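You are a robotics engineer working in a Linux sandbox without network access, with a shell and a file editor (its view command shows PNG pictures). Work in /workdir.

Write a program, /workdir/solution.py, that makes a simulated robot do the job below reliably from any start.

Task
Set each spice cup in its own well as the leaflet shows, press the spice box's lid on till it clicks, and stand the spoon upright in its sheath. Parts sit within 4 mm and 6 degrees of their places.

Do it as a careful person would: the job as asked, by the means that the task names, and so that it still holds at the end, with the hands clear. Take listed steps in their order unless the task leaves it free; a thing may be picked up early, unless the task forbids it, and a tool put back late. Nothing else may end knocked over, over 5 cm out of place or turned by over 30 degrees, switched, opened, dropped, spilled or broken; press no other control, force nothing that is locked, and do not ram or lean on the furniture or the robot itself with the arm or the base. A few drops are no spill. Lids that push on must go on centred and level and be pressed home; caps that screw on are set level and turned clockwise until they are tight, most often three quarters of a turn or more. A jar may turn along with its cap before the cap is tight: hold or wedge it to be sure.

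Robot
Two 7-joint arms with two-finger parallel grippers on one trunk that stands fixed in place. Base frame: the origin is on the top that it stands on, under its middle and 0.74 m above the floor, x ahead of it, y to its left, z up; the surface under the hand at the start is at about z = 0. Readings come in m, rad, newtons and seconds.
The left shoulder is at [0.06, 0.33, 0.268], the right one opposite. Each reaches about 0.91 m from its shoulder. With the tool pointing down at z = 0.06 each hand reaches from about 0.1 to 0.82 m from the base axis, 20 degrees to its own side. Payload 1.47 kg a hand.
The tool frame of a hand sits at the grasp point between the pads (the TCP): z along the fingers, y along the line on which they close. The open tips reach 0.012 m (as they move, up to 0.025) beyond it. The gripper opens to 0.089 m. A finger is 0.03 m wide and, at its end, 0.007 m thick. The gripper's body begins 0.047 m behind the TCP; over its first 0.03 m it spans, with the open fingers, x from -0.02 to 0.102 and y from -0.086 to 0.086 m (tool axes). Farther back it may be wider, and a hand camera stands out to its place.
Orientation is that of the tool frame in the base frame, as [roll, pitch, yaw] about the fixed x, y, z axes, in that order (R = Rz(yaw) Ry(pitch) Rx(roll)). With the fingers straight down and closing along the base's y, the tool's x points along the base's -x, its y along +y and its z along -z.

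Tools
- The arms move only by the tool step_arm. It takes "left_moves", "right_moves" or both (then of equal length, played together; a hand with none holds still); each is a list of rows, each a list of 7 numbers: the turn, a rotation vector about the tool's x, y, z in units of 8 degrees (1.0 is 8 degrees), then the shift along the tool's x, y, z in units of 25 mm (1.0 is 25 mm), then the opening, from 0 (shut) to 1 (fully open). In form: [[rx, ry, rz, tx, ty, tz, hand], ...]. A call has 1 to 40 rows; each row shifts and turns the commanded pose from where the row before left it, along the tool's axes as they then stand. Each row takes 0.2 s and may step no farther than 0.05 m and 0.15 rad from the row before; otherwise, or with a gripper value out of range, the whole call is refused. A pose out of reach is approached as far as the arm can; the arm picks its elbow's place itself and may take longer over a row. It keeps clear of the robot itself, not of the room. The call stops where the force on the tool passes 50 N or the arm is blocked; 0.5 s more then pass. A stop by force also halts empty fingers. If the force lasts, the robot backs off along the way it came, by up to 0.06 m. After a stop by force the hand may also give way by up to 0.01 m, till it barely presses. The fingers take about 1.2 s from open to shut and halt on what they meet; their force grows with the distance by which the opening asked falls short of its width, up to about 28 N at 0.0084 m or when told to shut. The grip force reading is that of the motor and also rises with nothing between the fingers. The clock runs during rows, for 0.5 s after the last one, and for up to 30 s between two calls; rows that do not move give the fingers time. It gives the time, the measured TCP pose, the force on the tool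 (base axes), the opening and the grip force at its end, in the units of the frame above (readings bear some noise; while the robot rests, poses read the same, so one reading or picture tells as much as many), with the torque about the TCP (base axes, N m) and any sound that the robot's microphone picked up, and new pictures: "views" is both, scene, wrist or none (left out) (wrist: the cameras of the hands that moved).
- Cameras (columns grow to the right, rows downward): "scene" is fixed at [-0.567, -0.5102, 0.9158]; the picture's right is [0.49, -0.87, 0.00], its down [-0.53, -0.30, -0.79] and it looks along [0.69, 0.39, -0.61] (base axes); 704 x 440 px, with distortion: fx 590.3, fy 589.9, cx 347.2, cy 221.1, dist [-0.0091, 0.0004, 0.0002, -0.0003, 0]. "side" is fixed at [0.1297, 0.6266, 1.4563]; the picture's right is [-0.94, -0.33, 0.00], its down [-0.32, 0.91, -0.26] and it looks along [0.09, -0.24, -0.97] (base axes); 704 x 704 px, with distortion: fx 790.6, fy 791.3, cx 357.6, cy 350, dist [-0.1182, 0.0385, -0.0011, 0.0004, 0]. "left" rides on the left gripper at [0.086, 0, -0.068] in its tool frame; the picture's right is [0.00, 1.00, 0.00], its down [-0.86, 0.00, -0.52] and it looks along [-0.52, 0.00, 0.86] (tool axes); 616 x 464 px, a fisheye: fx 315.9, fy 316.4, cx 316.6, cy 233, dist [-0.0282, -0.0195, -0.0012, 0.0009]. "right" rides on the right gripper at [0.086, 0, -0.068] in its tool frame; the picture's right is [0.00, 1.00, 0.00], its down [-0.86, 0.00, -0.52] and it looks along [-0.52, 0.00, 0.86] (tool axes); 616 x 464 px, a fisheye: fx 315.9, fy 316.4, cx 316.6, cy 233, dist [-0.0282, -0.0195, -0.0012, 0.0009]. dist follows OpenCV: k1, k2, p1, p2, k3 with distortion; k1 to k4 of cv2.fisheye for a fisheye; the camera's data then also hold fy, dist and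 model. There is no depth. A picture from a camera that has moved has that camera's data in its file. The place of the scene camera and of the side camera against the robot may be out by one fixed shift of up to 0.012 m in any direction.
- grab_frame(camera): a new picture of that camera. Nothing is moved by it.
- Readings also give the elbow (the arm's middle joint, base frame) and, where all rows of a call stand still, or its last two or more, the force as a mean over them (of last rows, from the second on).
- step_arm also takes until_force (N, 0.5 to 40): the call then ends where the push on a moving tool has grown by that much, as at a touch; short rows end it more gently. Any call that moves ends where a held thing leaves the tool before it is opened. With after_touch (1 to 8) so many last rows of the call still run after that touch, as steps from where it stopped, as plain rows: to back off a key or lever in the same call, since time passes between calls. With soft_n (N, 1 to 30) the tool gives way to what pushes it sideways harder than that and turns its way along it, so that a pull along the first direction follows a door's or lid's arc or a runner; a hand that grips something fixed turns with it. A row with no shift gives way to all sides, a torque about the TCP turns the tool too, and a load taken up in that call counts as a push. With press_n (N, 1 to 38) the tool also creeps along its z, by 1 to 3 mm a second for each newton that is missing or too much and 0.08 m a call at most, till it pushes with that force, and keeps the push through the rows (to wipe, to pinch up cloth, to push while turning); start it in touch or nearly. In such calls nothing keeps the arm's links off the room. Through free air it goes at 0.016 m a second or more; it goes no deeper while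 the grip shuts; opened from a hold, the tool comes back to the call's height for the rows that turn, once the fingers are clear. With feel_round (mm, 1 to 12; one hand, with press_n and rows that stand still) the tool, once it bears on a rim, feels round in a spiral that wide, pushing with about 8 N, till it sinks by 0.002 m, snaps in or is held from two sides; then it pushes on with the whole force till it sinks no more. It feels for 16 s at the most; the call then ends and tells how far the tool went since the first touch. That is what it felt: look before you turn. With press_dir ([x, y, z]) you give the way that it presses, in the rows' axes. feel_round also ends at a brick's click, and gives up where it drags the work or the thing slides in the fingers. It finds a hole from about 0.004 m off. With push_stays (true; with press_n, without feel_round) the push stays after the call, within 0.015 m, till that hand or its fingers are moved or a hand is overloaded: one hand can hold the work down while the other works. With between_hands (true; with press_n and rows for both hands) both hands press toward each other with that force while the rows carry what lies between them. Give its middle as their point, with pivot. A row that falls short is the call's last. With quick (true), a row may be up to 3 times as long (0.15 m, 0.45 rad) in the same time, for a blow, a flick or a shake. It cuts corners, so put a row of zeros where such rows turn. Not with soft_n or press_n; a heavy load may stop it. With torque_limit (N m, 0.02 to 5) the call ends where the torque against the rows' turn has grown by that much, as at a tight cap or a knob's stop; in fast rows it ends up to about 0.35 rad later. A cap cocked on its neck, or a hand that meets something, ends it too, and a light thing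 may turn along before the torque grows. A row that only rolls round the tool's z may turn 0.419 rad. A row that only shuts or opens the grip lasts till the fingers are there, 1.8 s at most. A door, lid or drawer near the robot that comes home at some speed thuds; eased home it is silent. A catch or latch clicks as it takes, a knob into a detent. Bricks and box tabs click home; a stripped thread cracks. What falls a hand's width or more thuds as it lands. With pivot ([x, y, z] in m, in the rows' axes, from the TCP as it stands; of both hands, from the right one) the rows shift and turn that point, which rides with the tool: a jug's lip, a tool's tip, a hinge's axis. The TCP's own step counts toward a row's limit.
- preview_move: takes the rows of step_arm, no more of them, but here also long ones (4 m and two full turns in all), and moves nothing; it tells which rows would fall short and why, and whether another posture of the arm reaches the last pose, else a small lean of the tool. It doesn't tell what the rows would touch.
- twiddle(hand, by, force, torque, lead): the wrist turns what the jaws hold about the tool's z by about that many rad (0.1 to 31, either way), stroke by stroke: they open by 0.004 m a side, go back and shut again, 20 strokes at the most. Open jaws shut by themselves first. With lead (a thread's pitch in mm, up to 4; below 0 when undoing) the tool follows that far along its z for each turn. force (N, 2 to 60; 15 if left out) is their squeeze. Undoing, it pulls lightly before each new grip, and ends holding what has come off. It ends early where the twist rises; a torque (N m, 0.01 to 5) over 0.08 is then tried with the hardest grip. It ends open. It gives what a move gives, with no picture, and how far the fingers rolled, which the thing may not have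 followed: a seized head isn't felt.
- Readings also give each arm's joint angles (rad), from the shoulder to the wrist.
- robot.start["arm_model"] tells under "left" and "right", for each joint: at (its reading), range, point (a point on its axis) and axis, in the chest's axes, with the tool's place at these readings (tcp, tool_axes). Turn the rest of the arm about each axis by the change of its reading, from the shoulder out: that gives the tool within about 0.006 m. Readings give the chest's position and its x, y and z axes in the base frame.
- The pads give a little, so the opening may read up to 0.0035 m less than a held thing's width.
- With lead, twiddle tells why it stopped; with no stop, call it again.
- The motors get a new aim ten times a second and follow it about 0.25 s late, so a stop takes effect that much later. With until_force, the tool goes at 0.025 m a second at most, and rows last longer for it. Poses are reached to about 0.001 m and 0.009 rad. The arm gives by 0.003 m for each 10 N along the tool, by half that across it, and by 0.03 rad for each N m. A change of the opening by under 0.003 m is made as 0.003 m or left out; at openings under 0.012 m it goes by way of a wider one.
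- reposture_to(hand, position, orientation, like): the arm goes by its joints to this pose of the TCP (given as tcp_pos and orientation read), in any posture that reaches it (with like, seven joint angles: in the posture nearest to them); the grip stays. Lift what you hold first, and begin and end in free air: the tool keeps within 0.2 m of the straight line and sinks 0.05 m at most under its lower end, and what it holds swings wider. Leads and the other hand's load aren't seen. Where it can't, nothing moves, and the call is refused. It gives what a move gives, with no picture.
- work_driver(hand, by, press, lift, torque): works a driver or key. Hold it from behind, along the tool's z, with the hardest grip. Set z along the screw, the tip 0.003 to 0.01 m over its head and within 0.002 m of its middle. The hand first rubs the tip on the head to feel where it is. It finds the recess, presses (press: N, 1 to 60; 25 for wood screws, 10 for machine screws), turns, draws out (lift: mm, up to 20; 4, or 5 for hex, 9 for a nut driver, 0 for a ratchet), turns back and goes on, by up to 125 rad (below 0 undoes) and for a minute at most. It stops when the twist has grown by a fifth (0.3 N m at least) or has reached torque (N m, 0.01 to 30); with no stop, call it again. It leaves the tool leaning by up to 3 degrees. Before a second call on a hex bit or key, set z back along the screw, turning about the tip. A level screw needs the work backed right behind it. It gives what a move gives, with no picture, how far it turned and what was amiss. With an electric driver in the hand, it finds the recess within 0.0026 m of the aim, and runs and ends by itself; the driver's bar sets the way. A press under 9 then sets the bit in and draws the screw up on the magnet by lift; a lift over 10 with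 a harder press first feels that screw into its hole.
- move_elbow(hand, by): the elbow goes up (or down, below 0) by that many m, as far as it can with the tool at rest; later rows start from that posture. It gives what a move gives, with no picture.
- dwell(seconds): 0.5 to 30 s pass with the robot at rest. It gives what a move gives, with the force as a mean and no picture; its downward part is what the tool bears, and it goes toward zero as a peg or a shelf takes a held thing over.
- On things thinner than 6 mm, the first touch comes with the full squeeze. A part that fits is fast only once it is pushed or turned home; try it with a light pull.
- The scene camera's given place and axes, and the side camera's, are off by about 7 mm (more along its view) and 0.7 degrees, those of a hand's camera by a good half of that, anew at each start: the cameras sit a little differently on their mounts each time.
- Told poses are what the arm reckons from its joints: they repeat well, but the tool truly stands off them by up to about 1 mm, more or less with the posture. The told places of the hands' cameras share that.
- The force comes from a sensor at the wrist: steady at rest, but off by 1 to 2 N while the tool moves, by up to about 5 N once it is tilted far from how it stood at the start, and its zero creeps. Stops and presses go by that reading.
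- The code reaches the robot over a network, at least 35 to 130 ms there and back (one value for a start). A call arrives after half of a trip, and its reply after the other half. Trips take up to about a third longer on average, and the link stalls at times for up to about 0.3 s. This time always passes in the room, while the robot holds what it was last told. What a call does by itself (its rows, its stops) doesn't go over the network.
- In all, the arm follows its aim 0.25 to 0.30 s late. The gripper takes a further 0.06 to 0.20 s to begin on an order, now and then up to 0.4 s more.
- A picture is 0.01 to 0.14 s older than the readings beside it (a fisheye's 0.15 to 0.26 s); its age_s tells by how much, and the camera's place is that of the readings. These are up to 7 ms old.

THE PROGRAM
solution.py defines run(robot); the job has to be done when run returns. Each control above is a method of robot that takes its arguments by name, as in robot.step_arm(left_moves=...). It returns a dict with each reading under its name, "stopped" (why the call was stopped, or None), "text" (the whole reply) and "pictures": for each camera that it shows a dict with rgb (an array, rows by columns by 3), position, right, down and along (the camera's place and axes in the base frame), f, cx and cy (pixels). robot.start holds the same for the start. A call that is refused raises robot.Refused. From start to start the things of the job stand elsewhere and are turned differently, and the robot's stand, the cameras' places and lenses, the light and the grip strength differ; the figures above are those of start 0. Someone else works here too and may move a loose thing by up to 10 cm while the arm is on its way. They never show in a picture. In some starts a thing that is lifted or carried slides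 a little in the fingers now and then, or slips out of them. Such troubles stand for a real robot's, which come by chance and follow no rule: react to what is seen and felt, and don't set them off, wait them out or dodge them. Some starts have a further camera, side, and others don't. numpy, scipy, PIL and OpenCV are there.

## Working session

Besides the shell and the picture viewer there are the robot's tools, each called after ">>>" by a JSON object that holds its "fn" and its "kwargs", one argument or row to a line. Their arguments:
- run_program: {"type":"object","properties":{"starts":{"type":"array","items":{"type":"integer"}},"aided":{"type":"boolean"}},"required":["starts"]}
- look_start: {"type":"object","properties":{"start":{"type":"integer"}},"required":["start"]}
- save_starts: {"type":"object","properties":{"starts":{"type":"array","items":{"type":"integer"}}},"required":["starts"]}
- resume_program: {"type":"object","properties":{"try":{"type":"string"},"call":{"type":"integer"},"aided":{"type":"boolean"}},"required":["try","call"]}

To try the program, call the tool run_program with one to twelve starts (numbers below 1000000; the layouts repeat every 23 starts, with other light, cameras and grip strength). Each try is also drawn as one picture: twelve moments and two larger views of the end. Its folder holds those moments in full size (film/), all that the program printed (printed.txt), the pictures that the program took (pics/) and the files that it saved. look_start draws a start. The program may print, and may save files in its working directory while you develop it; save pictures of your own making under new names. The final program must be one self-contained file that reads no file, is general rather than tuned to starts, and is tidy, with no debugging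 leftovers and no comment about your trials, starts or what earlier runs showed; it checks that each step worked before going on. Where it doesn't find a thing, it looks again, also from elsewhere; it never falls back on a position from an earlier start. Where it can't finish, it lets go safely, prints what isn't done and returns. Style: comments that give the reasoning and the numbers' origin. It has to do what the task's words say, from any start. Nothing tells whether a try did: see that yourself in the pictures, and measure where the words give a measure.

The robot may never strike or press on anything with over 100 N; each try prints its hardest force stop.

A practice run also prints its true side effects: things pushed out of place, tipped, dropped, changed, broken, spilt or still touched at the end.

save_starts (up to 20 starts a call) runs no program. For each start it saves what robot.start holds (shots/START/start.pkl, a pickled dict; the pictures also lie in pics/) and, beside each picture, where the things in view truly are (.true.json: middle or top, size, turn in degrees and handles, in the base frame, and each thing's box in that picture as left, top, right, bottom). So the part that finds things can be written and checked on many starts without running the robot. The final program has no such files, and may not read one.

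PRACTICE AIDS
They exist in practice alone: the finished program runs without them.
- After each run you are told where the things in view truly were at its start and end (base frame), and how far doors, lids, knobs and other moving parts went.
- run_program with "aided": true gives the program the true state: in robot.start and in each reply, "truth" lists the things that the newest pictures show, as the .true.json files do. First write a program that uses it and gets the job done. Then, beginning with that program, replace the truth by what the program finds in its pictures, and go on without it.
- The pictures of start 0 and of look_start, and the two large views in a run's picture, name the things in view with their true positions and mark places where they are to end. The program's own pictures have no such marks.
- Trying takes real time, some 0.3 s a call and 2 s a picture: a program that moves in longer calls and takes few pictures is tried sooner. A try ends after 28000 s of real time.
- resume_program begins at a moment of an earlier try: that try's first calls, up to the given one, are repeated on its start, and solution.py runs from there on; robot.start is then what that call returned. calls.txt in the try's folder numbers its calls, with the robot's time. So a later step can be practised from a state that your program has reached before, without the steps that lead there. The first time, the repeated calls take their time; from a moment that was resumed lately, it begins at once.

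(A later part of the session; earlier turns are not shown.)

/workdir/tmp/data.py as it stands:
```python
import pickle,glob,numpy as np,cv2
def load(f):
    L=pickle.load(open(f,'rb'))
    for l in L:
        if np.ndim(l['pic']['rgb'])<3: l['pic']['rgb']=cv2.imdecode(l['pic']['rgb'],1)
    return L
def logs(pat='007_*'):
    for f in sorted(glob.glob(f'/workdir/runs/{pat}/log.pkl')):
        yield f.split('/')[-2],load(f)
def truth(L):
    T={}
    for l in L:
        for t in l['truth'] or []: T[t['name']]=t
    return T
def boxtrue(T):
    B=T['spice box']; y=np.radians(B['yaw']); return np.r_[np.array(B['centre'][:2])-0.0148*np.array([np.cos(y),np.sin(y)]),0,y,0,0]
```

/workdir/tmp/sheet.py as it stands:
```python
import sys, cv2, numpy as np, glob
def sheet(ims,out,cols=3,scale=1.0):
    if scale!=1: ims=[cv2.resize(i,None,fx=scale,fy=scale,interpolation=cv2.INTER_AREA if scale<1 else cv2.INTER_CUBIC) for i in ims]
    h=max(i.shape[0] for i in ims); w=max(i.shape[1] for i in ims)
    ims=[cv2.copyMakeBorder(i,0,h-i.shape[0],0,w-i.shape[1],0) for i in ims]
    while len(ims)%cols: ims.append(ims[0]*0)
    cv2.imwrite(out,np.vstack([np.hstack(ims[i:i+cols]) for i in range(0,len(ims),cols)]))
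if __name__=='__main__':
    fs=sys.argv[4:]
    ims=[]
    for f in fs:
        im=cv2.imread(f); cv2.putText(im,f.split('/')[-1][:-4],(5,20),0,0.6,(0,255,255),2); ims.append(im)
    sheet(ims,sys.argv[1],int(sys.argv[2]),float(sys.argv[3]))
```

```bash
cd /workdir && cat src/f_job.py
```

```text
# ------------------------------------------------------------------------------------- the job

# Poses (heading in degrees, reach, lean in degrees) from which each camera, 0.33 m up, sees its
# side of the table. They keep the right hand off the wall and both off the robot's mast.
SURVEY = {"right": [(50, 0.42, -16), (80, 0.33, -8)],
          "left": [(30, 0.28, 0), (30, 0.48, -16), (-5, 0.5, -16), (-40, 0.4, -16), (-65, 0.28, 0)]}
SECOND_SURVEY = {"right": [(35, 0.26, 0), (60, 0.26, 8), (80, 0.26, 0)],
                 "left": [(85, 0.28, 0), (50, 0.42, -8), (10, 0.6, -16), (-15, 0.3, 0),
                          (-50, 0.36, 8)]}
CUP_RELEASE = 0.0555  # frees the cup by 1.7 mm a side; the next cup is only 12 mm from it
# Between two cups the fingers fit only if they stand out toward the rim, where the gap widens.
# The cup is then held this far from the middle of the pads, which are 30 mm wide.
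ASIDE = 0.0075
HOVER = 0.11  # how far back from a grasp the hand comes in, along its fingers
TRIES = 6


class Job:
    def __init__(self, robot):
        self.arms = [Arm(robot, "right"), Arm(robot, "left")]
        self.arm = self.arms[-1]  # the one at work; the other is parked
        self.table = Table()
        self.failed_poses = []

    def use(self, arm):
        if arm is not self.arm:
            self.arm.park()
            self.arm = arm
        return arm

    def arm_for(self, place):
        return self.use(min(self.arms, key=lambda arm: distance(arm.shoulder, place)))

    # Looking.

    def sweep(self, survey):
        views = []
        for arm in self.arms:
            self.use(arm).park()
            arm.opening = FULL_OPENING
            for heading, reach, lean in survey[arm.name]:
                arm.go(arm.at(heading * DEG, reach, 0.33, 0, lean * DEG), 0.04)
                views.append(arm.look())
        return views

    def look_down(self, place, z, twist=0.0):
        """A picture from over a place; the camera's tilt puts it a little behind the TCP."""
        arm = self.arm
        arm.go(arm.over(place[:2] + 0.015 * unit(arm.heading(place) + twist), z, twist), 0.04)
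        return arm.look()

    def prepare(self):
        """Find the box, calibrate each hand's camera on it, and find the other parts."""
        for arm in self.arms:
            arm.rise(REST[arm.name][2])
            arm.park()
        views = []
        for survey in (SURVEY, SECOND_SURVEY):
            views += self.sweep(survey)
            if fit := best_fit(filter(None, map(spot_box, views)), 0):
                break
        else:
            raise Setback("the box is not found")
        self.table.box = fit.x
        for arm in reversed(self.arms):
            views += self.calibrate(self.use(arm))
        self.table.note(views)

    def calibrate(self, arm):
        """Views from two heights and three sides tell the mount's errors from the box's place."""
        for _ in range(3):
            box = self.table.box[:2]
            views = [self.look_down(box - back * unit(arm.heading(box)), z, twist * DEG)
                     for back, z, twist in ((0, 0.3, 0), (0, 0.16, 0), (0.07, 0.17, 80),
                                            (0.07, 0.17, -80))]
            latest = next(filter(None, map(spot_box, reversed(views))), None)
            self.table.box = latest.x if latest else self.table.box
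            fit = fit_box(views, self.table.box, calibrate=True)
            # The box may have been moved between the views; then they do not all agree.
            if fit.quality > 0.72:
                self.table.box, arm.mount[:] = fit.x[:6], fit.x[6:]
                return views
        raise Setback(f"the {arm.name} camera cannot be calibrated on the box")

    def hidden(self, view):
        return self.arm.hold.bodies(view) if self.arm.hold else []

    def find_box(self):
        """Look for the box from higher up, where the view takes in the 10 cm it may have gone."""
        print("MOVED box?")  # DEV
        arm, table = self.arm, self.table
        arm.rise(0.22)
        for twist in (0, 70, -70, 140):
            view = self.look_down(table.box, 0.25, twist * DEG)
            if table.spot_box(view, self.hidden(view)):
                return
        raise Setback("the box is not found")

    def look_round(self, spot, sides):
        """Slanting pictures of a spot from these directions; from high up where there is no room."""
        arm, views = self.arm, []
        for twist in sorted(wrap(np.array(sides) - arm.heading(spot))):
            pose = arm.over(spot[:2] + 0.05 * unit(arm.heading(spot) + twist), 0.16, twist)
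            if self.table.crowding(hand_points(pose, FULL_OPENING)) > 0.15:
                pose = arm.over(spot, 0.26, twist)
            arm.go(pose, 0.04)
            views.append(arm.look())
        return views

    def find_fallen(self, name, spot):
        """Look at a spot from all round for a part that is not standing on the table."""
        arm = self.arm_for(spot)
        arm.rise()
        arm.opening = FULL_OPENING
        sides = arm.heading(spot) + np.array([-135, -45, 45, 135]) * DEG
        for _ in range(2):  # the second round is centred on what the first has found
            views, hidden = self.look_round(spot, sides), self.table.lookalikes()
            if name == "lid":
                fit = spot_fallen_lid(views, spot)
            elif name == "spoon":
                fit = spot_fallen_spoon(views, spot, hidden)
            else:
                fit = spot_fallen_cup(views, name, hidden)
            if not fit:
                return None
            foot, axes = frame(fit.x)
            spot = foot + PARTS[name].height / 2 * axes[:, 2]
            print("MOVED fallen", name, spot.round(4), round(tilt_of(fit.x) / DEG), round(fit.quality, 2))  # DEV
            if name in WELLS:  # a cup is measured by its mouth
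                sides = np.arctan2(axes[1, 2], axes[0, 2]) + np.array([-45, 0, 45]) * DEG
        return fit.x

    def search(self, name):
        """Find a part, round its last known place first and then all over the table."""
        table, last = self.table, self.table.lost.get(name)
        for survey in (None, SECOND_SURVEY, SURVEY)[last is None:]:
            if survey:
                views, spots = self.sweep(survey), []
            else:
                self.arm_for(last).rise()
                self.arm.opening = FULL_OPENING
                views, spots = [self.look_down(last, 0.28, twist * DEG) for twist in (-30, 30)], [last]
            if name in table.note(views, [name]):
                return table.loose[name]
            for spot in [*spots, *table.strays(views)][:3]:
                if (place := self.find_fallen(name, spot)) is not None:
                    table.lose(name, place)
                    return place
        raise Setback(f"the {name} is not found")

    # Taking and setting down.

    def choose(self, options):
        """Of the (cost, hold, place, yaw) offered, the best for which the hand has room and reach."""
        arm, rated = self.arm, []
        for cost, hold, place, yaw in options:
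            pose = hold.pose(place, yaw)
            twist = wrap(yaw - arm.heading(place))
            # With the wrist nearer than this to the base, the elbow swings far out behind.
            wrist = distance(backed(pose, HAND[0]), arm.shoulder) - HAND[1] * np.cos(pose.lean)
            if wrist > 0.14 and abs(twist) < TWISTS[-1] + DEG:
                points = np.vstack([hand_points(backed(pose, by), hold.opening)
                                    for by in (0, HOVER / 2, HOVER)])
                cost += self.table.crowding(points, hold.name) + 0.05 * twist ** 2
                cost += 0.5 * sum(distance(pose, bad) < 0.02 and abs(wrap(yaw - bad.yaw)) < 0.4
                                  for bad in self.failed_poses)
                rated.append((cost, hold, place, pose, twist))
        for cost, hold, place, pose, twist in sorted(rated, key=lambda each: each[0])[:60]:
            if arm.reaches(arm.over(place, TRAVEL_Z, twist), backed(pose, HOVER), pose):
                print("chosen", round(cost, 2), round(twist / DEG), round(pose.lean / DEG), hold.x[0], hold.opening)  # DEV
                return hold, place, pose.yaw
        raise Setback("no grasp or place is within reach")

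    def approach(self, name, place, holds):
        """Hover over a part, ready for the best of the (cost, hold, yaw) that holds offers."""
        arm = self.arm_for(place)
        arm.rise()
        arm.go(arm.over(place, TRAVEL_Z), 0.04)
        arm.square_up()
        hold, _, yaw = self.choose((cost, hold, place, yaw) for cost, hold, yaw in holds(name, place))
        self.failed_poses.append(hold.pose(place, yaw))  # till the part is in the hand
        arm.opening = hold.opening
        twist = wrap(yaw - arm.heading(place))
        if abs(twist) > 45 * DEG:
            arm.go(arm.over(place, TRAVEL_Z, twist))
        arm.go(backed(hold.pose(place, yaw), HOVER))
        return hold, yaw

    def take(self, hold, place, yaw):
        """From a hover: look once more from just over the part, go down round it and grip it."""
        arm, table, part, name = self.arm, self.table, hold.part, hold.name
        arm.go(backed(hold.pose(place, yaw), hold.depth + 0.015), 0.015)
        view, slack = arm.look(), [0.003, 0.003, 0, 0, 0, 0]
        if name not in table.loose:
            fit = part.fit([view], place, slack, hidden=table.lookalikes())
        elif part is SPOON:
            fit = fit_wood([view], [*SPOON_BODIES, STAND_BODY - [0, 0, FLOOR]], [place], slack)
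        else:
            fit = part.fit([view], place, slack)
        print("pre", name, ((fit.x - place)[:2] * 1e3).round(1), round(fit.quality, 2))  # DEV
        if fit.quality < 0.55 or distance(fit.x, place) > 0.005:
            table.lose(name, place)
            raise Setback(f"the {name} is not where it was")
        if arm.feel(hold.pose(fit.x, yaw)) > 0.004:
            raise Setback(f"a finger met something at the {name}")
        if abs(arm.grip(0.0) - part.width) > 0.004:
            arm.grip(hold.opening)
            raise Setback(f"the fingers missed the {name}")
        view = arm.look()
        hold.close_on(fit.x, arm.pose, view)
        self.failed_poses.clear()
        arm.hold = hold
        if part is SPOON and name in table.loose:
            table.stand = table.loose[name]
        table.lose(name, fit.x)

    def fallen_holds(self, name, place):
        """Holds whose pads meet a tilted part about squarely, with the camera on its top's side."""
        part = PARTS[name]
        for yaw in self.arm.heading(place) + TWISTS:
            tilt, roll = tilts_for(place, yaw)
            if abs(roll) < 18 * DEG and tilt > -30 * DEG:
                for lean in LEANS[abs(LEANS) < 30 * DEG]:
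                    cost = 3 * abs(roll) + 2 * abs(lean - tilt)
                    yield cost, Hold(name, place, yaw, lean), yaw
                    for aside in (0, ASIDE, -ASIDE) if part is CUP and abs(lean - tilt) < 0.1 else ():
                        yield cost + 0.3, Hold(name, place, yaw, lean, aside, CUP_RELEASE + 0.003), yaw

    def fetch(self, name, holds):
        """Take a cup or the lid upright in an upright hand; False if it has fallen into its place."""
        table = self.table
        for _ in range(6):
            place = table.loose[name] if name in table.loose else self.search(name)
            if table.is_home(name, place):
                return False
            standing = name in table.loose
            hold, yaw = self.approach(name, place, holds if standing else self.fallen_holds)
            if standing:  # it may have been moved while the arm was on its way
                if name not in table.note([self.arm.look()], [name]):
                    table.lose(name, place)
                if name not in table.loose or distance(table.loose[name], place) > 0.012:
                    print("MOVED", name)  # DEV
                    continue
                place = table.loose[name]
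            self.take(hold, place, yaw)
            if standing and abs(hold.x[5]) < UPRIGHT_ENOUGH:
                return True
            self.set_aside()  # a leaning hand has no room at the box, so it takes the part anew
        raise Setback(f"the {name} cannot be taken upright")

    def carry(self, place, yaw):
        """Lift the held part just clear of what lies on the way and bring it over the place."""
        arm, hold = self.arm, self.arm.hold
        goal, radius = hold.pose(place, yaw), max(hold.part.radius, 0.04)
        tipping = abs(goal.lean - arm.pose.lean)
        way = [each[:2] for each in (arm.foot, *arm.path(goal), place)]
        height = self.table.clear_height(way, radius) + radius * tipping
        if arm.foot[2] < height:
            arm.lift(height - arm.foot[2])
        goal = goal._replace(z=goal.z + height - place[2])
        if tipping > 20 * DEG:  # the hand leans over only where its room has been checked
            arm.go(goal._replace(lean=arm.pose.lean), 0.02)
        arm.go(goal, 0.02)

    def lower(self, place, yaw):
        """Set the held part down at that place; returns how much higher it came to rest."""
        arm = self.arm
        arm.feel(arm.hold.pose(raised(place, -0.005), yaw), 3.0)
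        print("high", round((arm.foot[2] - place[2]) * 1e3, 1))  # DEV
        return arm.foot[2] - place[2]

    def let_go(self, opening):
        arm = self.arm
        depth, arm.hold = arm.hold.depth, None
        arm.grip(opening)
        arm.go(backed(arm.pose, depth + 0.012), 0.006)

    def set_aside(self):
        """Stand the held cup or lid on a free part of the table, or lay the spoon down there."""
        arm, hold, table = self.arm, self.arm.hold, self.table

        def options():
            for cost, spot in table.free_spots(arm, max(hold.part.radius, 0.04)):
                for yaw in arm.heading(spot) + TWISTS[3::6]:
                    if hold.part is not SPOON:
                        yield cost, hold, upright(spot), yaw
                    else:
                        rise = max(0.0, hold.x[5] + np.pi / 2 - LEANS[-1])
                        axis = [*(np.cos(rise) * unit(yaw)), np.sin(rise)]
                        yield cost, hold, tilted([*spot, HANDLE_R], axis), yaw

        _, place, yaw = self.choose(options())
        self.carry(place, yaw)
        arm.go(hold.pose(raised(place, 0.035), yaw), 0.01)  # high enough for any slide in the hand
        self.lower(place, yaw)
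        table.lose(hold.name, place)
        if hold.part is not SPOON:
            table.loose[hold.name] = place
        self.let_go(hold.part.opening)

    def put_home(self, hover, leeway, choose_yaw):
        """Line the held part up that far over its place, and lower it to within the leeway of it."""
        arm, hold, table = self.arm, self.arm.hold, self.table
        for _ in range(4):
            yaw = choose_yaw()
            self.carry(table.home(hold.name), yaw)
            for _ in range(2):  # the second look is from nearer, and sees any late slide
                view = arm.look()
                hold.measure(view)
                if not table.confirm_box(view, self.hidden(view)):
                    self.find_box()
                    break
                arm.go(hold.pose(raised(table.home(hold.name), hover), yaw), 0.008)
            else:
                if -0.003 < self.lower(table.home(hold.name), yaw) < leeway:
                    return
        raise Setback(f"the {hold.name} does not go down into its place")

    def roomiest_yaw(self):
        arm, home = self.arm, self.table.home(self.arm.hold.name)
        return self.choose((0.0, arm.hold, home, yaw) for yaw in arm.heading(home) + TWISTS)[2]

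    # The leaflet's steps.

    def plan_seat(self, hold):
        """The cost and the yaw that leave the fingers room in the box and the hand outside it."""
        table, home = self.table, self.table.home(hold.name)
        heading = self.arm.heading(home)

        def cost(twist):
            pose = hold.pose(home, heading + twist)
            points = hand_points(pose, CUP_RELEASE)
            return (max(0.0, 1 - table.finger_room(pose, CUP_RELEASE) / 0.004)
                    + table.crowding(points[points[:, 2] > 0.06]) + 0.04 * twist ** 2)

        return min((cost(twist), heading + twist) for twist in TWISTS)

    def cup_holds(self, name, place):
        """Near the arm's base the hand has to lean out, best toward its camera's side."""
        aside = min((0.0, ASIDE, -ASIDE), key=lambda aside: (
            self.plan_seat(Hold(name, place, 0.0, aside=aside))[0] + 0.15 * (aside != 0)))
        for twist in TWISTS[::3]:
            yaw = self.arm.heading(place) + twist
            yield 0.0, Hold(name, place, yaw, aside=aside), yaw
            yield 0.3, Hold(name, place, yaw, aside=aside, opening=CUP_RELEASE + 0.003), yaw
            for lean in np.sign(np.cos(twist)) * np.arange(5, 36, 5) * DEG:
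                yield 0.3 + 0.5 * abs(lean) + (lean < 0), Hold(name, place, yaw, lean), yaw

    def seat_cup(self, name):
        table = self.table
        if name not in table.seated:
            if self.fetch(name, self.cup_holds):
                # A cup that misses its well stands 18 mm too high. One that is up to 11 mm short is
                # well inside it, with a finger's step on the next cup, and slides down when let go.
                self.put_home(WELL_TOP - FLOOR + 0.008, 0.012,
                              lambda: self.plan_seat(self.arm.hold)[1])
                self.let_go(CUP_RELEASE)
            table.seated.append(name)
        self.check_cup(name)

    def check_cup(self, name):
        arm, table = self.arm, self.table
        arm.rise(0.14)
        for again in (False, True):
            if again:
                self.find_box()
            home = table.home(name)
            view = self.look_down(home, 0.16) if again else arm.look()
            fit = fit_cup([view], home, [0.002, 0.002, 0, 0, 0, 0])
            print("cup", name, ((fit.x - home)[:2] * 1e3).round(1), round(fit.quality, 2))  # DEV
            if fit.quality > 0.57 and table.is_home(name, fit.x):  # an empty well gives 0.5
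                return
        table.seated.remove(name)
        table.lose(name, home)
        raise Setback(f"the {name} is not seen in its well")

    def lid_holds(self, name, place):
        for yaw in self.arm.heading(place) + TWISTS[::3]:
            yield 0.0, Hold(name, place, yaw), yaw

    def close_box(self):
        table = self.table
        if not table.closed:
            if self.fetch("lid", self.lid_holds):
                for arm in self.arms:
                    arm.clicks = 0
                # A lid that rides on the rim instead of going round it stands 7 mm too high.
                self.put_home(0.018, 0.004, self.roomiest_yaw)
                self.let_go(LID.opening)
            table.closed = True
        if not (self.check_lid() and self.press_lid() and self.check_lid()):
            table.closed = False
            table.lose("lid", table.home("lid"))
            raise Setback("the lid is not on the box as it should be")

    def check_lid(self):
        """Whether the lid lies level and centred on the box, which may have been moved with it."""
        arm, table = self.arm, self.table
        arm.rise(0.15)
        arm.opening = FULL_OPENING
        view = self.look_down(table.box, 0.15, arm.polar(arm.pose)[3])
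        if not table.confirm_box(view):
            try:
                self.find_box()
            except Setback:
                return False
            view = self.look_down(table.box, 0.15)
        fit = fit_lid([view], table.home("lid"), [0.003] * 3 + [0, 0.03, 0.03])
        print("lid", ((fit.x - table.home("lid")) * 1e3).round(1), fit.quality)  # DEV
        return fit.quality > 0.6 and table.is_home("lid", fit.x)

    def press_lid(self):
        """Press on the middle of the knob with the shut fingers, harder each time, till it clicks."""
        arm = self.arm
        top = Pose(*self.table.box[:2], LID_REST + KNOB_TOP + tip_reach(0), arm.pose.yaw)
        arm.grip(0.0)
        arm.go(top._replace(z=top.z + 0.008), 0.015)
        arm.feel(top._replace(z=top.z - 0.006))
        if abs(arm.pose.z - top.z) > 0.004:
            raise Setback("the knob is not felt where it was seen")
        for force in (20, 30, 40):
            arm.feel(top._replace(z=top.z - 0.02), force)
            print("press", force, arm.reply.get("heard"), arm.pose.z - top.z)  # DEV
            arm.go(top._replace(z=top.z + 0.004), 0.008)
            if any(each.clicks for each in self.arms):
                return True
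        return False

    def spoon_holds(self, name, place):
        """From above, the pads take the bowl by its faces, from either side."""
        if tilt_of(place) > 25 * DEG:
            yield from self.fallen_holds(name, place)
            return
        home = self.table.home(name)
        for turn in (0.0, np.pi):
            yaw, twist = place[3] - turn, wrap(home[3] - turn - self.arm.heading(home))
            yield 0.05 * twist ** 2, Hold(name, place, yaw, tilts_for(place, yaw)[0]), yaw

    def find_spoon(self):
        """The spoon's place. In its stand, two slanting views tell which way its bowl faces."""
        table = self.table
        for _ in range(3):
            place = table.loose["spoon"] if "spoon" in table.loose else self.search("spoon")
            if "spoon" not in table.loose:
                return place
            arm = self.arm_for(place)
            arm.rise()
            arm.opening = SPOON.opening
            views = [self.look_down(place, TRAVEL_Z, twist * DEG) for twist in (45, -45)]
            if "spoon" in table.note(views[-1:], ["spoon"]):
                fit = fit_stand(views, table.loose["spoon"])
                print("stand", fit.x, fit.quality)  # DEV
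                if fit.quality > 0.85:
                    table.loose["spoon"] = fit.x
                    return raised(fit.x, FLOOR)
            else:
                table.lose("spoon", place)
        raise Setback("the spoon does not stay in its place")

    def spoon_yaw(self):
        arm, home = self.arm, self.table.home("spoon")
        if abs(arm.hold.x[5]) > 25 * DEG:
            return self.roomiest_yaw()
        heading = arm.heading(home)
        return heading + np.clip(wrap(home[3] - arm.hold.x[3] - heading), *TWISTS[[0, -1]])

    def stand_spoon(self):
        """A spoon that was lying goes in from the side first, and is then set right from above."""
        table = self.table
        for _ in range(4):
            place = self.find_spoon()
            hold, yaw = self.approach("spoon", place, self.spoon_holds)
            self.take(hold, place, yaw)
            if hold.x[5] < LEANS[0] - 15 * DEG:  # too far from upright to enter the sheath
                self.set_aside()
                continue
            # A spoon that misses the sheath's mouth stands 36 mm too high.
            self.put_home(SHEATH_TOP - FLOOR + 0.012, 0.024, self.spoon_yaw)
            table.lose("spoon", table.home("spoon"))
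            self.let_go(0.03)
            if abs(hold.x[5]) < 25 * DEG and self.check_spoon():
                return
        raise Setback("the spoon does not stand upright in its sheath")

    def check_spoon(self):
        """Seen from over the box, the spoon stands clear against the table."""
        arm, table, home = self.arm, self.table, self.table.home("spoon")
        arm.rise()
        views = [self.look_down(home, TRAVEL_Z, home[3] + side * DEG - arm.heading(home))
                 for side in (130, 230)]
        fit = fit_spoon(views, home, [0.002, 0.002, 0.002, 0, 0.05, 0.05], hidden=table.lookalikes())
        print("spoon", ((fit.x - home) * 1e3).round(1), round(fit.quality, 2), round(fit.shown, 2))  # DEV
        return fit.quality > 0.6 and fit.shown > 0.3 and table.is_home("spoon", fit.x)

    def persist(self, step):
        """Try a step till it works, each time with an empty hand."""
        for tries_left in reversed(range(TRIES)):
            try:
                if self.arm.hold:
                    self.set_aside()
                return step()
            except Setback as setback:
                print(f"Setback: {setback}.")
                if isinstance(setback, Slip):
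                    self.table.lose(setback.name, setback.place)
                if not tries_left:
                    raise


def run(robot):
    job = Job(robot)
    steps = [("finding the parts", job.prepare),
             *((f"setting the {name} in its well", partial(job.seat_cup, name)) for name in WELLS),
             ("pressing the lid on", job.close_box),
             ("standing the spoon in its sheath", job.stand_spoon)]
    try:
        while steps:
            job.persist(steps[0][1])
            steps.pop(0)
    except Setback:
        print("Not done:", "; ".join(name for name, _ in steps))
        with suppress(Setback):
            if job.arm.hold:
                job.set_aside()
    with suppress(Setback):
        job.arm.park()
```

```bash
cd /workdir && cat tmp/dev.py && cat tmp/lib.py && cat tmp/show.py tmp/brief.sh && cat tmp/t1.py
```

```text
# ---- development harness (not part of the final program)
import zlib as _zlib, base64 as _b64, pickle as _pickle, builtins as _b, traceback as _tb, sys as _sys, time as _time
_run = run
_STATE = None
_DROP = None
_MODEL = {'left': {'point': [[0.06, 0.33, 0.0]], 'axis': [[0.0, 0.0, -1.0]]}, 'right': {'point': [[0.06, -0.33, 0.0]], 'axis': [[0.0, 0.0, 1.0]]}}
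def run(robot):
    global print
    out = open('out.txt', 'w'); log = []; calls = [0]; notes = []; last = {}
    def P(*a):
        _b.print(f'[{calls[0]}]', *a, file=out, flush=True)
        if str(a[0]).startswith(('Setback', 'Not', 'MOVED')): notes.append(f'[{calls[0]}] ' + ' '.join(map(str, a))[:90])
    print = P
    def stack():
        f = _sys._getframe(2); names = []
        while f and f.f_code.co_name != 'run':
            if f.f_code.co_name not in ('persist', 'snapped', 'step', '<listcomp>', '<lambda>'): names.append(f.f_code.co_name)
            f = f.f_back
        return '/'.join(names[::-1])
    rng = np.random.default_rng(_zlib.crc32(np.asarray(robot.start['pictures']['left']['rgb']).tobytes()) if not _STATE else 0)
    begin = dict(robot.start)
    if _STATE:
        fake = dict(right=[1, 0, 0], down=[0, 1, 0], along=[0, 0, 1], position=np.zeros(3))
        begin['pictures'] = dict(left=fake, right=fake); begin.setdefault('arm_model', _MODEL); begin.setdefault('chest position', [0, 0, .2679])
    plan = _DROP(rng) if _DROP else {}
    class Spy:
        start = begin; Refused = robot.Refused
        def __getattr__(self, name):
            def call(**k):
                tag = stack(); arm = last.get('job') and last['job'].arm
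                if name == 'step_arm' and tag.endswith('put_home/carry/go') and plan.get(arm.hold.name):
                    key = arm.name + '_moves'; rows = k[key]; where, lean, roll, dx, dy = plan[arm.hold.name].pop(0)
                    P('MOVED DROP', arm.hold.name, round(where, 2), round(lean), round(roll), round(dx, 3), round(dy, 3))
                    up = -(0.004 + arm.hold.part.radius * np.sin(np.radians(max(abs(lean), abs(roll))))) / 0.025
                    rows = rows[:max(1, int(len(rows) * where))] + [[0, 0, 0, dx / .1, dy / .1, up / 4, 0]] * 4 + [[roll / 80, lean / 80, 0, 0, 0, 0, 0]] * 10
                    for i in range(0, len(rows), 40): robot.step_arm(**{key: rows[i:i + 40]}); calls[0] += 1
                    robot.step_arm(**{key: [[0] * 6 + [min(1, (arm.hold.part.width + .03) / .089)]]}); calls[0] += 1
                    k = {key: [[-roll / 80, -lean / 80, 0, 0, 0, -0.12, 0.9]] * 10 + [[0] * 7] * 8}
                r = getattr(robot, name)(**k); calls[0] += 1
                if name != 'preview_move':
                    h = k.get('hand') or ('left' if 'left_moves' in k else 'right')
                    _b.print(f"[{calls[0]}]    {tag} {h[0]} t={r['time']} p={r[h+'_tcp_pos']} w={r[h+'_grip_width']} F={r[h+'_force']} J={np.round(r[h+'_joint angles'],1).tolist()}",
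                             r['stopped'] or '', r.get('heard') or '', file=out, flush=True)
                elif 'short' in r['text']: _b.print(f'[{calls[0]}]    preview', r['text'][:150], file=out)
                for cam, pic in r['pictures'].items():
                    log.append(dict(tag=tag, call=calls[0], cam=cam, pic=pic, state={a: v for a, v in r.items() if a not in ('pictures', 'truth')}, truth=r.get('truth')))
                return r
            return call
    _persist = Job.persist; index = [0]; snaps = {}
    state = _pickle.loads(_zlib.decompress(_b64.b64decode(_STATE))) if _STATE else None
    def persist(job, step):
        index[0] += 1; last['job'] = job
        if state and index[0] < state['index']: return
        if state and index[0] == state['index']:
            job.table.__dict__.update(state['table']); job.arm = job.arms[state['arm']]; calls[0] = state['call']
            for a, m in zip(job.arms, state['mounts']): a.mount[:] = m; a.opening = float(a.read('grip_width'))
        def snapped():
            snaps[calls[0]] = _zlib.compress(_pickle.dumps(dict(index=index[0], call=calls[0], table=job.table.__dict__, arm=job.arms.index(job.arm), mounts=[a.mount for a in job.arms])))
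            P('STEP', index[0]); return step()
        return _persist(job, snapped)
    Job.persist = persist
    t0 = _time.process_time()
    try: _run(Spy())
    except BaseException: P('Not done: crash'); _tb.print_exc(file=out); notes.append(_tb.format_exc()[-200:])
    for l in log: l['pic'] = dict(l['pic'], rgb=cv2.imencode('.png', np.asarray(l['pic']['rgb']))[1])
    _pickle.dump(log, open('log.pkl', 'wb')); _pickle.dump(snaps, open('snaps.pkl', 'wb'))
    _b.print(f'cpu {_time.process_time()-t0:.0f}', '; '.join(n[:60] for n in notes if 'Not' in n or 'Trace' in n or 'Error' in n), sum('Setback' in n for n in notes), 'setbacks')
import sys,pickle,glob,numpy as np,cv2
from data import *
from sheet import sheet
np.set_printoptions(precision=4,suppress=True,linewidth=200)
for f in sorted(glob.glob('/workdir/src/[a-z]_*.py')): exec(compile(open(f).read(),f,'exec'))
def mkview(l,mount):
    h=l['cam']; s=l['state']
    return View(l['pic'],mount,np.array(s[h+'_tcp_pos']),Rotation.from_euler('xyz',s[h+'_orientation']).as_matrix(),s[h+'_grip_width'])
def draw(v,edges,placed=None,scale=2,im=None,col=(0,0,255)):
    if im is None: im=cv2.resize(np.ascontiguousarray(v.picture['rgb'][:,:,::-1]),None,fx=scale,fy=scale,interpolation=cv2.INTER_CUBIC)
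    for e in edges:
        p=e.points if hasattr(e,'points') else e
        for u in v.project(put(p,*placed) if placed else p): cv2.circle(im,tuple(np.round((u+0.5)*scale-0.5).astype(int)),1,col,-1)
    return im
def runlog(pat):
    L=load(glob.glob(f'/workdir/runs/{pat}*/log.pkl')[0]); M={}
    for h in ('left','right'):
        C=[l for l in L if ('calibrate' in l['tag'] or l['tag']=='box') and l['cam']==h][-4:]; m=told(C[0])
        V=[mkview(l,m) for l in C]; b=next(filter(None,map(spot_box,V[::-1]))).x
        f=fit_box(V,b,calibrate=True); M[h]=f.x[6:]; M[h+'box']=f.x[:6]
    return {l.get('call',i):l for i,l in enumerate(L)},M
def tplace(l,name):
    t=[t for t in l['truth'] if t['name'].startswith(name)]
    if not t: return None
    t=t[0]
    if name=='spice box': return boxtrue({name:t})
    return np.r_[t['centre'][:2],t['foot_top_z'][0],t['yaw']*DEG,0,0]

def told(l):
    h=l['cam']; s=l['state']; A=Rotation.from_euler('xyz',s[h+'_orientation']).as_matrix(); p=l['pic']
    return np.r_[(p['position']-s[h+'_tcp_pos'])@A, Rotation.from_matrix(A.T@np.array([p['right'],p['down'],p['along']]).T).as_rotvec()]
import sys,cv2
from data import *
from sheet import sheet
# show.py RUN cols scale call... (a-b for ranges)
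L=load(glob.glob(f'/workdir/runs/{sys.argv[1]}*/log.pkl')[0]); want=[[int(x) for x in a.split('-')] for a in sys.argv[4:]]
ims=[]
for l in L:
    if any(w[0]<=l['call']<=w[-1] for w in want):
        im=l['pic']['rgb'][:,:,::-1].copy(); cv2.putText(im,f"{l['call']} {'/'.join(l['tag'].split('/')[-3:-1])}",(5,25),0,0.8,(0,255,255),2); ims.append(im)
sheet(ims,'/workdir/tmp/a.png',int(sys.argv[2]),float(sys.argv[3]))
#!/bin/bash
# brief.sh RUN : non-motion lines, without routine ones
grep -v '^\[[0-9]*\]    ' /workdir/runs/$1/out.txt | grep -vE '^\[[0-9]+\] (box|high -?[01]\.|cup .* (0\.[7-9][0-9]*|1\.0)$|pre .* (0\.[89][0-9]*|1\.0)$)' | sed 's/np.float64//g' | cut -c1-${2:-170}
from lib import *
import time
for run,calls in (('016_start21',(189,191,193,227,229)),('013_start4',(133,135,137))):
    L,M=runlog(run)
    V=[mkview(L[c],M[L[c]['cam']]) for c in calls]
    t=[t for t in L[calls[0]]['truth'] if t['name'].startswith('must')][0]
    t0=time.time(); f=spot_fallen_cup(V,'mustard seed',[]); print(time.time()-t0)
    if f: print(f, put(np.array([0,0,.021]),*frame(f.x)), tilt_of(f.x)/DEG, t['centre'],t['tilt'])
```

```bash
cd /workdir && ls runs/018_start18 && sed -n '/STEP.*277/,$p' runs/018_start18/out.txt | head -50; sed -n 275,310p runs/018_start18/calls.txt | cut -c1-160
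```

```text
calls.txt
film
film.png
log.pkl
out.txt
pics
printed.txt
snaps.pkl
solution.py
275 492.5 s step_arm
276 494.0 s step_arm
277 494.6 s step_arm
278 496.1 s step_arm
279 497.7 s step_arm
280 498.4 s step_arm
281 501.1 s step_arm
282 501.9 s step_arm
283 508.8 s step_arm
284 509.6 s step_arm
285 513.0 s step_arm
286 513.8 s step_arm
287 517.7 s step_arm
288 518.5 s step_arm
289 521.9 s step_arm
290 522.7 s step_arm
291 523.6 s step_arm
292 532.2 s step_arm
293 534.2 s step_arm
294 535.0 s step_arm
295 538.4 s step_arm
296 539.2 s step_arm
297 543.1 s step_arm
298 543.9 s step_arm
299 547.3 s step_arm
300 548.1 s step_arm
301 553.5 s step_arm
302 561.9 s step_arm
303 562.7 s step_arm
304 565.9 s step_arm
305 566.7 s step_arm
306 570.0 s step_arm
307 570.7 s step_arm
308 574.2 s step_arm
309 575.0 s step_arm
310 583.1 s step_arm
```

```bash
cd /workdir && awk -F'[][]' '$2>=270 && $2<=312' runs/018_start18/out.txt | cut -c1-190; cd tmp && python show.py 018_start18 3 0.7 276-300
```

```text
[270]    seat_cup/fetch/look r t=484.1 p=[0.1901, -0.1305, 0.1576] w=0.0704 F=[1.1, -0.1, -0.1] J=[1.0, -0.8, 0.0, 2.9, 0.0, 1.0, -0.0]  
[271]    seat_cup/fetch/take/go r t=486.2 p=[0.1898, -0.1315, 0.0786] w=0.0704 F=[0.9, -0.1, 0.2] J=[1.0, -0.6, 0.0, 3.0, 0.0, 0.7, -0.0]  
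[272]    seat_cup/fetch/take/look r t=486.9 p=[0.1898, -0.1314, 0.079] w=0.0704 F=[1.1, 0.0, 0.1] J=[1.0, -0.6, 0.0, 3.0, 0.0, 0.7, -0.0]  
[272] pre coriander [ 0.3 -0.4] 1.0
[273]    seat_cup/fetch/take/feel r t=489.8 p=[0.1894, -0.1316, 0.0472] w=0.0704 F=[1.1, -0.3, 0.0] J=[1.0, -0.4, 0.0, 3.1, 0.0, 0.5, -0.0]  
[274]    seat_cup/fetch/take/grip r t=491.7 p=[0.1894, -0.1317, 0.0472] w=0.0517 F=[1.0, -0.1, 0.4] J=[1.0, -0.4, 0.0, 3.1, 0.0, 0.5, -0.0]  
[275]    seat_cup/fetch/take/look r t=492.5 p=[0.1895, -0.1316, 0.0472] w=0.0517 F=[1.5, 0.0, 0.3] J=[1.0, -0.4, 0.0, 3.1, 0.0, 0.5, -0.0]  
[276]    seat_cup/put_home/carry/lift/go r t=494.0 p=[0.1895, -0.1317, 0.1057] w=0.0517 F=[1.5, -0.3, -0.2] J=[1.0, -0.7, 0.0, 3.0, 0.0, 0.8, -0.0]  
[277]    seat_cup/put_home/carry/go r t=494.6 p=[0.195, -0.1192, 0.1055] w=0.0248 F=[1.2, 0.0, -0.1] J=[1.0, -0.6, 0.1, 3.0, 0.0, 0.8, 0.0] stopped in row 1 (right hand): the held thing left
[277] Setback: the coriander slipped out of the fingers.
[277] STEP 8
[278]    seat_cup/fetch/search/rise/go r t=496.1 p=[0.1951, -0.1194, 0.1703] w=0.0 F=[1.3, 0.1, -0.2] J=[0.9, -0.8, 0.1, 2.8, 0.0, 1.1, 0.0]  
[279]    seat_cup/fetch/search/look_down/go r t=497.7 p=[0.2132, -0.1058, 0.2794] w=0.0887 F=[1.2, -0.1, 0.2] J=[0.8, -0.7, 0.1, 2.5, 0.1, 1.4, 0.4]  
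[280]    seat_cup/fetch/search/look_down/look r t=498.4 p=[0.2132, -0.1057, 0.2793] w=0.0887 F=[1.1, -0.1, 0.0] J=[0.8, -0.7, 0.1, 2.5, 0.1, 1.4, 0.4]  
[281]    seat_cup/fetch/search/look_down/go r t=501.1 p=[0.2006, -0.0978, 0.2806] w=0.0887 F=[1.2, 0.1, 0.2] J=[1.1, -0.7, -0.1, 2.5, -0.0, 1.4, -0.5]  
[282]    seat_cup/fetch/search/look_down/look r t=501.9 p=[0.2006, -0.0978, 0.2805] w=0.0887 F=[1.1, -0.1, -0.1] J=[1.1, -0.7, -0.1, 2.5, -0.0, 1.4, -0.5]  
[283]    seat_cup/fetch/search/find_fallen/look_round/go r t=508.8 p=[0.2272, -0.1438, 0.161] w=0.0887 F=[1.5, -0.3, 0.4] J=[0.3, -0.8, 0.5, 2.8, 0.4, 1.1, 2.0]  
[284]    seat_cup/fetch/search/find_fallen/look_round/look r t=509.6 p=[0.227, -0.1438, 0.1606] w=0.0887 F=[1.2, -0.1, 0.3] J=[0.3, -0.8, 0.5, 2.8, 0.4, 1.1, 2.0]  
[285]    seat_cup/fetch/search/find_fallen/look_round/go r t=513.0 p=[0.2485, -0.1022, 0.1609] w=0.0887 F=[1.1, -0.3, 0.1] J=[0.6, -0.5, 0.3, 2.7, 0.2, 1.0, 0.7]  
[286]    seat_cup/fetch/search/find_fallen/look_round/look r t=513.8 p=[0.2486, -0.1021, 0.161] w=0.0887 F=[1.2, -0.4, 0.1] J=[0.6, -0.5, 0.3, 2.7, 0.2, 0.9, 0.7]  
[287]    seat_cup/fetch/search/find_fallen/look_round/go r t=517.7 p=[0.1888, -0.0652, 0.1595] w=0.0887 F=[1.1, -0.1, 0.1] J=[1.1, -0.5, 0.0, 2.7, 0.0, 0.9, -0.8]  
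[288]    seat_cup/fetch/search/find_fallen/look_round/look r t=518.5 p=[0.1889, -0.0652, 0.1596] w=0.0887 F=[1.1, -0.2, 0.3] J=[1.1, -0.5, 0.0, 2.7, 0.0, 0.9, -0.8]  
[289]    seat_cup/fetch/search/find_fallen/look_round/go r t=521.9 p=[0.1613, -0.1004, 0.16] w=0.0887 F=[1.2, -0.1, 0.2] J=[1.4, -0.8, -0.3, 2.9, -0.2, 1.0, -2.2]  
[290]    seat_cup/fetch/search/find_fallen/look_round/look r t=522.7 p=[0.1614, -0.1006, 0.1596] w=0.0887 F=[1.1, -0.3, 0.1] J=[1.4, -0.8, -0.3, 2.9, -0.2, 1.0, -2.2]  
[290] fallen cup []
[291]    seat_cup/fetch/search/find_fallen/rise/go r t=523.6 p=[0.1611, -0.1014, 0.17] w=0.0887 F=[1.1, 0.0, 0.1] J=[1.4, -0.8, -0.2, 2.8, -0.2, 1.1, -2.2]  
[292]    seat_cup/fetch/search/find_fallen/look_round/go r t=532.2 p=[0.2888, -0.2292, 0.1625] w=0.0887 F=[1.1, -0.4, 0.4] J=[0.0, -0.8, 0.4, 2.8, 0.3, 1.1, 1.4]  
[293]    seat_cup/fetch/search/find_fallen/look_round/go r t=534.2 p=[0.3008, -0.261, 0.16] w=0.0887 F=[1.0, 0.0, 0.2] J=[-0.2, -0.8, 0.5, 2.8, 0.4, 1.1, 2.0]  
[294]    seat_cup/fetch/search/find_fallen/look_round/look r t=535.0 p=[0.3007, -0.2609, 0.1599] w=0.0887 F=[1.0, -0.1, 0.1] J=[-0.2, -0.8, 0.5, 2.8, 0.4, 1.1, 2.0]  
[295]    seat_cup/fetch/search/find_fallen/look_round/go r t=538.4 p=[0.3392, -0.2378, 0.1599] w=0.0887 F=[1.2, -0.4, 0.3] J=[0.1, -0.5, 0.2, 2.7, 0.1, 0.9, 0.7]  
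[296]    seat_cup/fetch/search/find_fallen/look_round/look r t=539.2 p=[0.3392, -0.238, 0.16] w=0.0887 F=[1.2, -0.3, 0.3] J=[0.1, -0.5, 0.2, 2.7, 0.1, 0.9, 0.7]  
[297]    seat_cup/fetch/search/find_fallen/look_round/go r t=543.1 p=[0.3094, -0.1738, 0.1596] w=0.0887 F=[1.1, -0.2, 0.1] J=[0.6, -0.5, 0.0, 2.7, -0.0, 0.9, -0.8]  
[298]    seat_cup/fetch/search/find_fallen/look_round/look r t=543.9 p=[0.3096, -0.1739, 0.1596] w=0.0887 F=[1.0, -0.1, 0.2] J=[0.6, -0.5, 0.0, 2.7, 0.0, 0.9, -0.8]  
[299]    seat_cup/fetch/search/find_fallen/look_round/go r t=547.3 p=[0.2665, -0.1891, 0.1601] w=0.0887 F=[1.1, 0.0, 0.3] J=[0.9, -0.8, -0.3, 2.9, -0.2, 1.0, -2.2]  
[300]    seat_cup/fetch/search/find_fallen/look_round/look r t=548.1 p=[0.2668, -0.1892, 0.1601] w=0.0887 F=[1.1, -0.1, 0.4] J=[0.9, -0.8, -0.3, 2.9, -0.2, 1.0, -2.2]  
[300] fallen cup [(np.float64(0.33), np.float64(2.0), 100)]
[301]    seat_cup/fetch/search/find_fallen/arm_for/use/park/go r t=553.5 p=[0.2967, -0.2195, 0.3409] w=0.0887 F=[1.1, -0.2, 0.3] J=[0.2, -0.8, 0.2, 2.3, 0.1, 1.6, -0.1]  
[302]    seat_cup/fetch/search/find_fallen/look_round/go l t=561.9 p=[0.1418, 0.0944, 0.1608] w=0.0884 F=[0.0, 0.4, 0.2] J=[0.9, -0.8, 0.3, 2.9, 0.3, 1.1, -2.6]  
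[303]    seat_cup/fetch/search/find_fallen/look_round/look l t=562.7 p=[0.1424, 0.0939, 0.1617] w=0.0884 F=[0.0, 0.6, 0.2] J=[0.9, -0.8, 0.3, 2.8, 0.3, 1.1, -2.6]  
[304]    seat_cup/fetch/search/find_fallen/look_round/go l t=565.9 p=[0.1391, 0.0373, 0.1605] w=0.0884 F=[-0.4, 0.4, 0.2] J=[0.5, -0.7, 0.7, 2.7, 0.5, 1.0, -1.2]  
[305]    seat_cup/fetch/search/find_fallen/look_round/look l t=566.7 p=[0.1391, 0.0376, 0.1602] w=0.0884 F=[-0.3, 0.4, 0.4] J=[0.5, -0.7, 0.7, 2.7, 0.5, 1.0, -1.2]  
[306]    seat_cup/fetch/search/find_fallen/look_round/go l t=570.0 p=[0.1405, 0.0003, 0.1599] w=0.0884 F=[-0.2, 0.5, 0.6] J=[0.2, -0.8, 1.1, 2.6, 0.7, 1.1, 0.2]  
[307]    seat_cup/fetch/search/find_fallen/look_round/look l t=570.7 p=[0.1406, 0.0004, 0.1598] w=0.0884 F=[-0.3, 0.6, 0.3] J=[0.2, -0.8, 1.1, 2.6, 0.7, 1.1, 0.2]  
[308]    seat_cup/fetch/search/find_fallen/look_round/go l t=574.2 p=[0.1395, 0.0609, 0.1602] w=0.0884 F=[0.4, -0.1, 0.5] J=[0.1, -1.2, 1.0, 2.7, 0.9, 1.5, 1.5]  
[309]    seat_cup/fetch/search/find_fallen/look_round/look l t=575.0 p=[0.1394, 0.061, 0.1601] w=0.0884 F=[0.0, 0.3, 0.2] J=[0.1, -1.2, 1.0, 2.7, 0.9, 1.5, 1.5]  
[309] fallen cup [(np.float64(0.76), np.float64(0.98), 100)]
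[309] MOVED fallen coriander [ 0.5005 -0.061   0.0216] 100 0.76
[310]    seat_cup/fetch/search/find_fallen/look_round/go l t=583.1 p=[0.5008, -0.0613, 0.2602] w=0.0884 F=[0.2, 0.2, 0.4] J=[-0.1, 0.7, 1.2, 1.4, -0.7, 1.5, -2.1]  
[311]    seat_cup/fetch/search/find_fallen/look_round/look l t=583.9 p=[0.5006, -0.0613, 0.2603] w=0.0884 F=[0.0, 0.5, 0.2] J=[-0.1, 0.7, 1.2, 1.4, -0.7, 1.5, -2.1]  
[312]    seat_cup/fetch/search/find_fallen/look_round/go l t=585.9 p=[0.5002, -0.0611, 0.2599] w=0.0884 F=[-0.4, 0.0, 0.3] J=[-0.0, 0.6, 1.1, 1.4, -0.6, 1.4, -1.4]  
```

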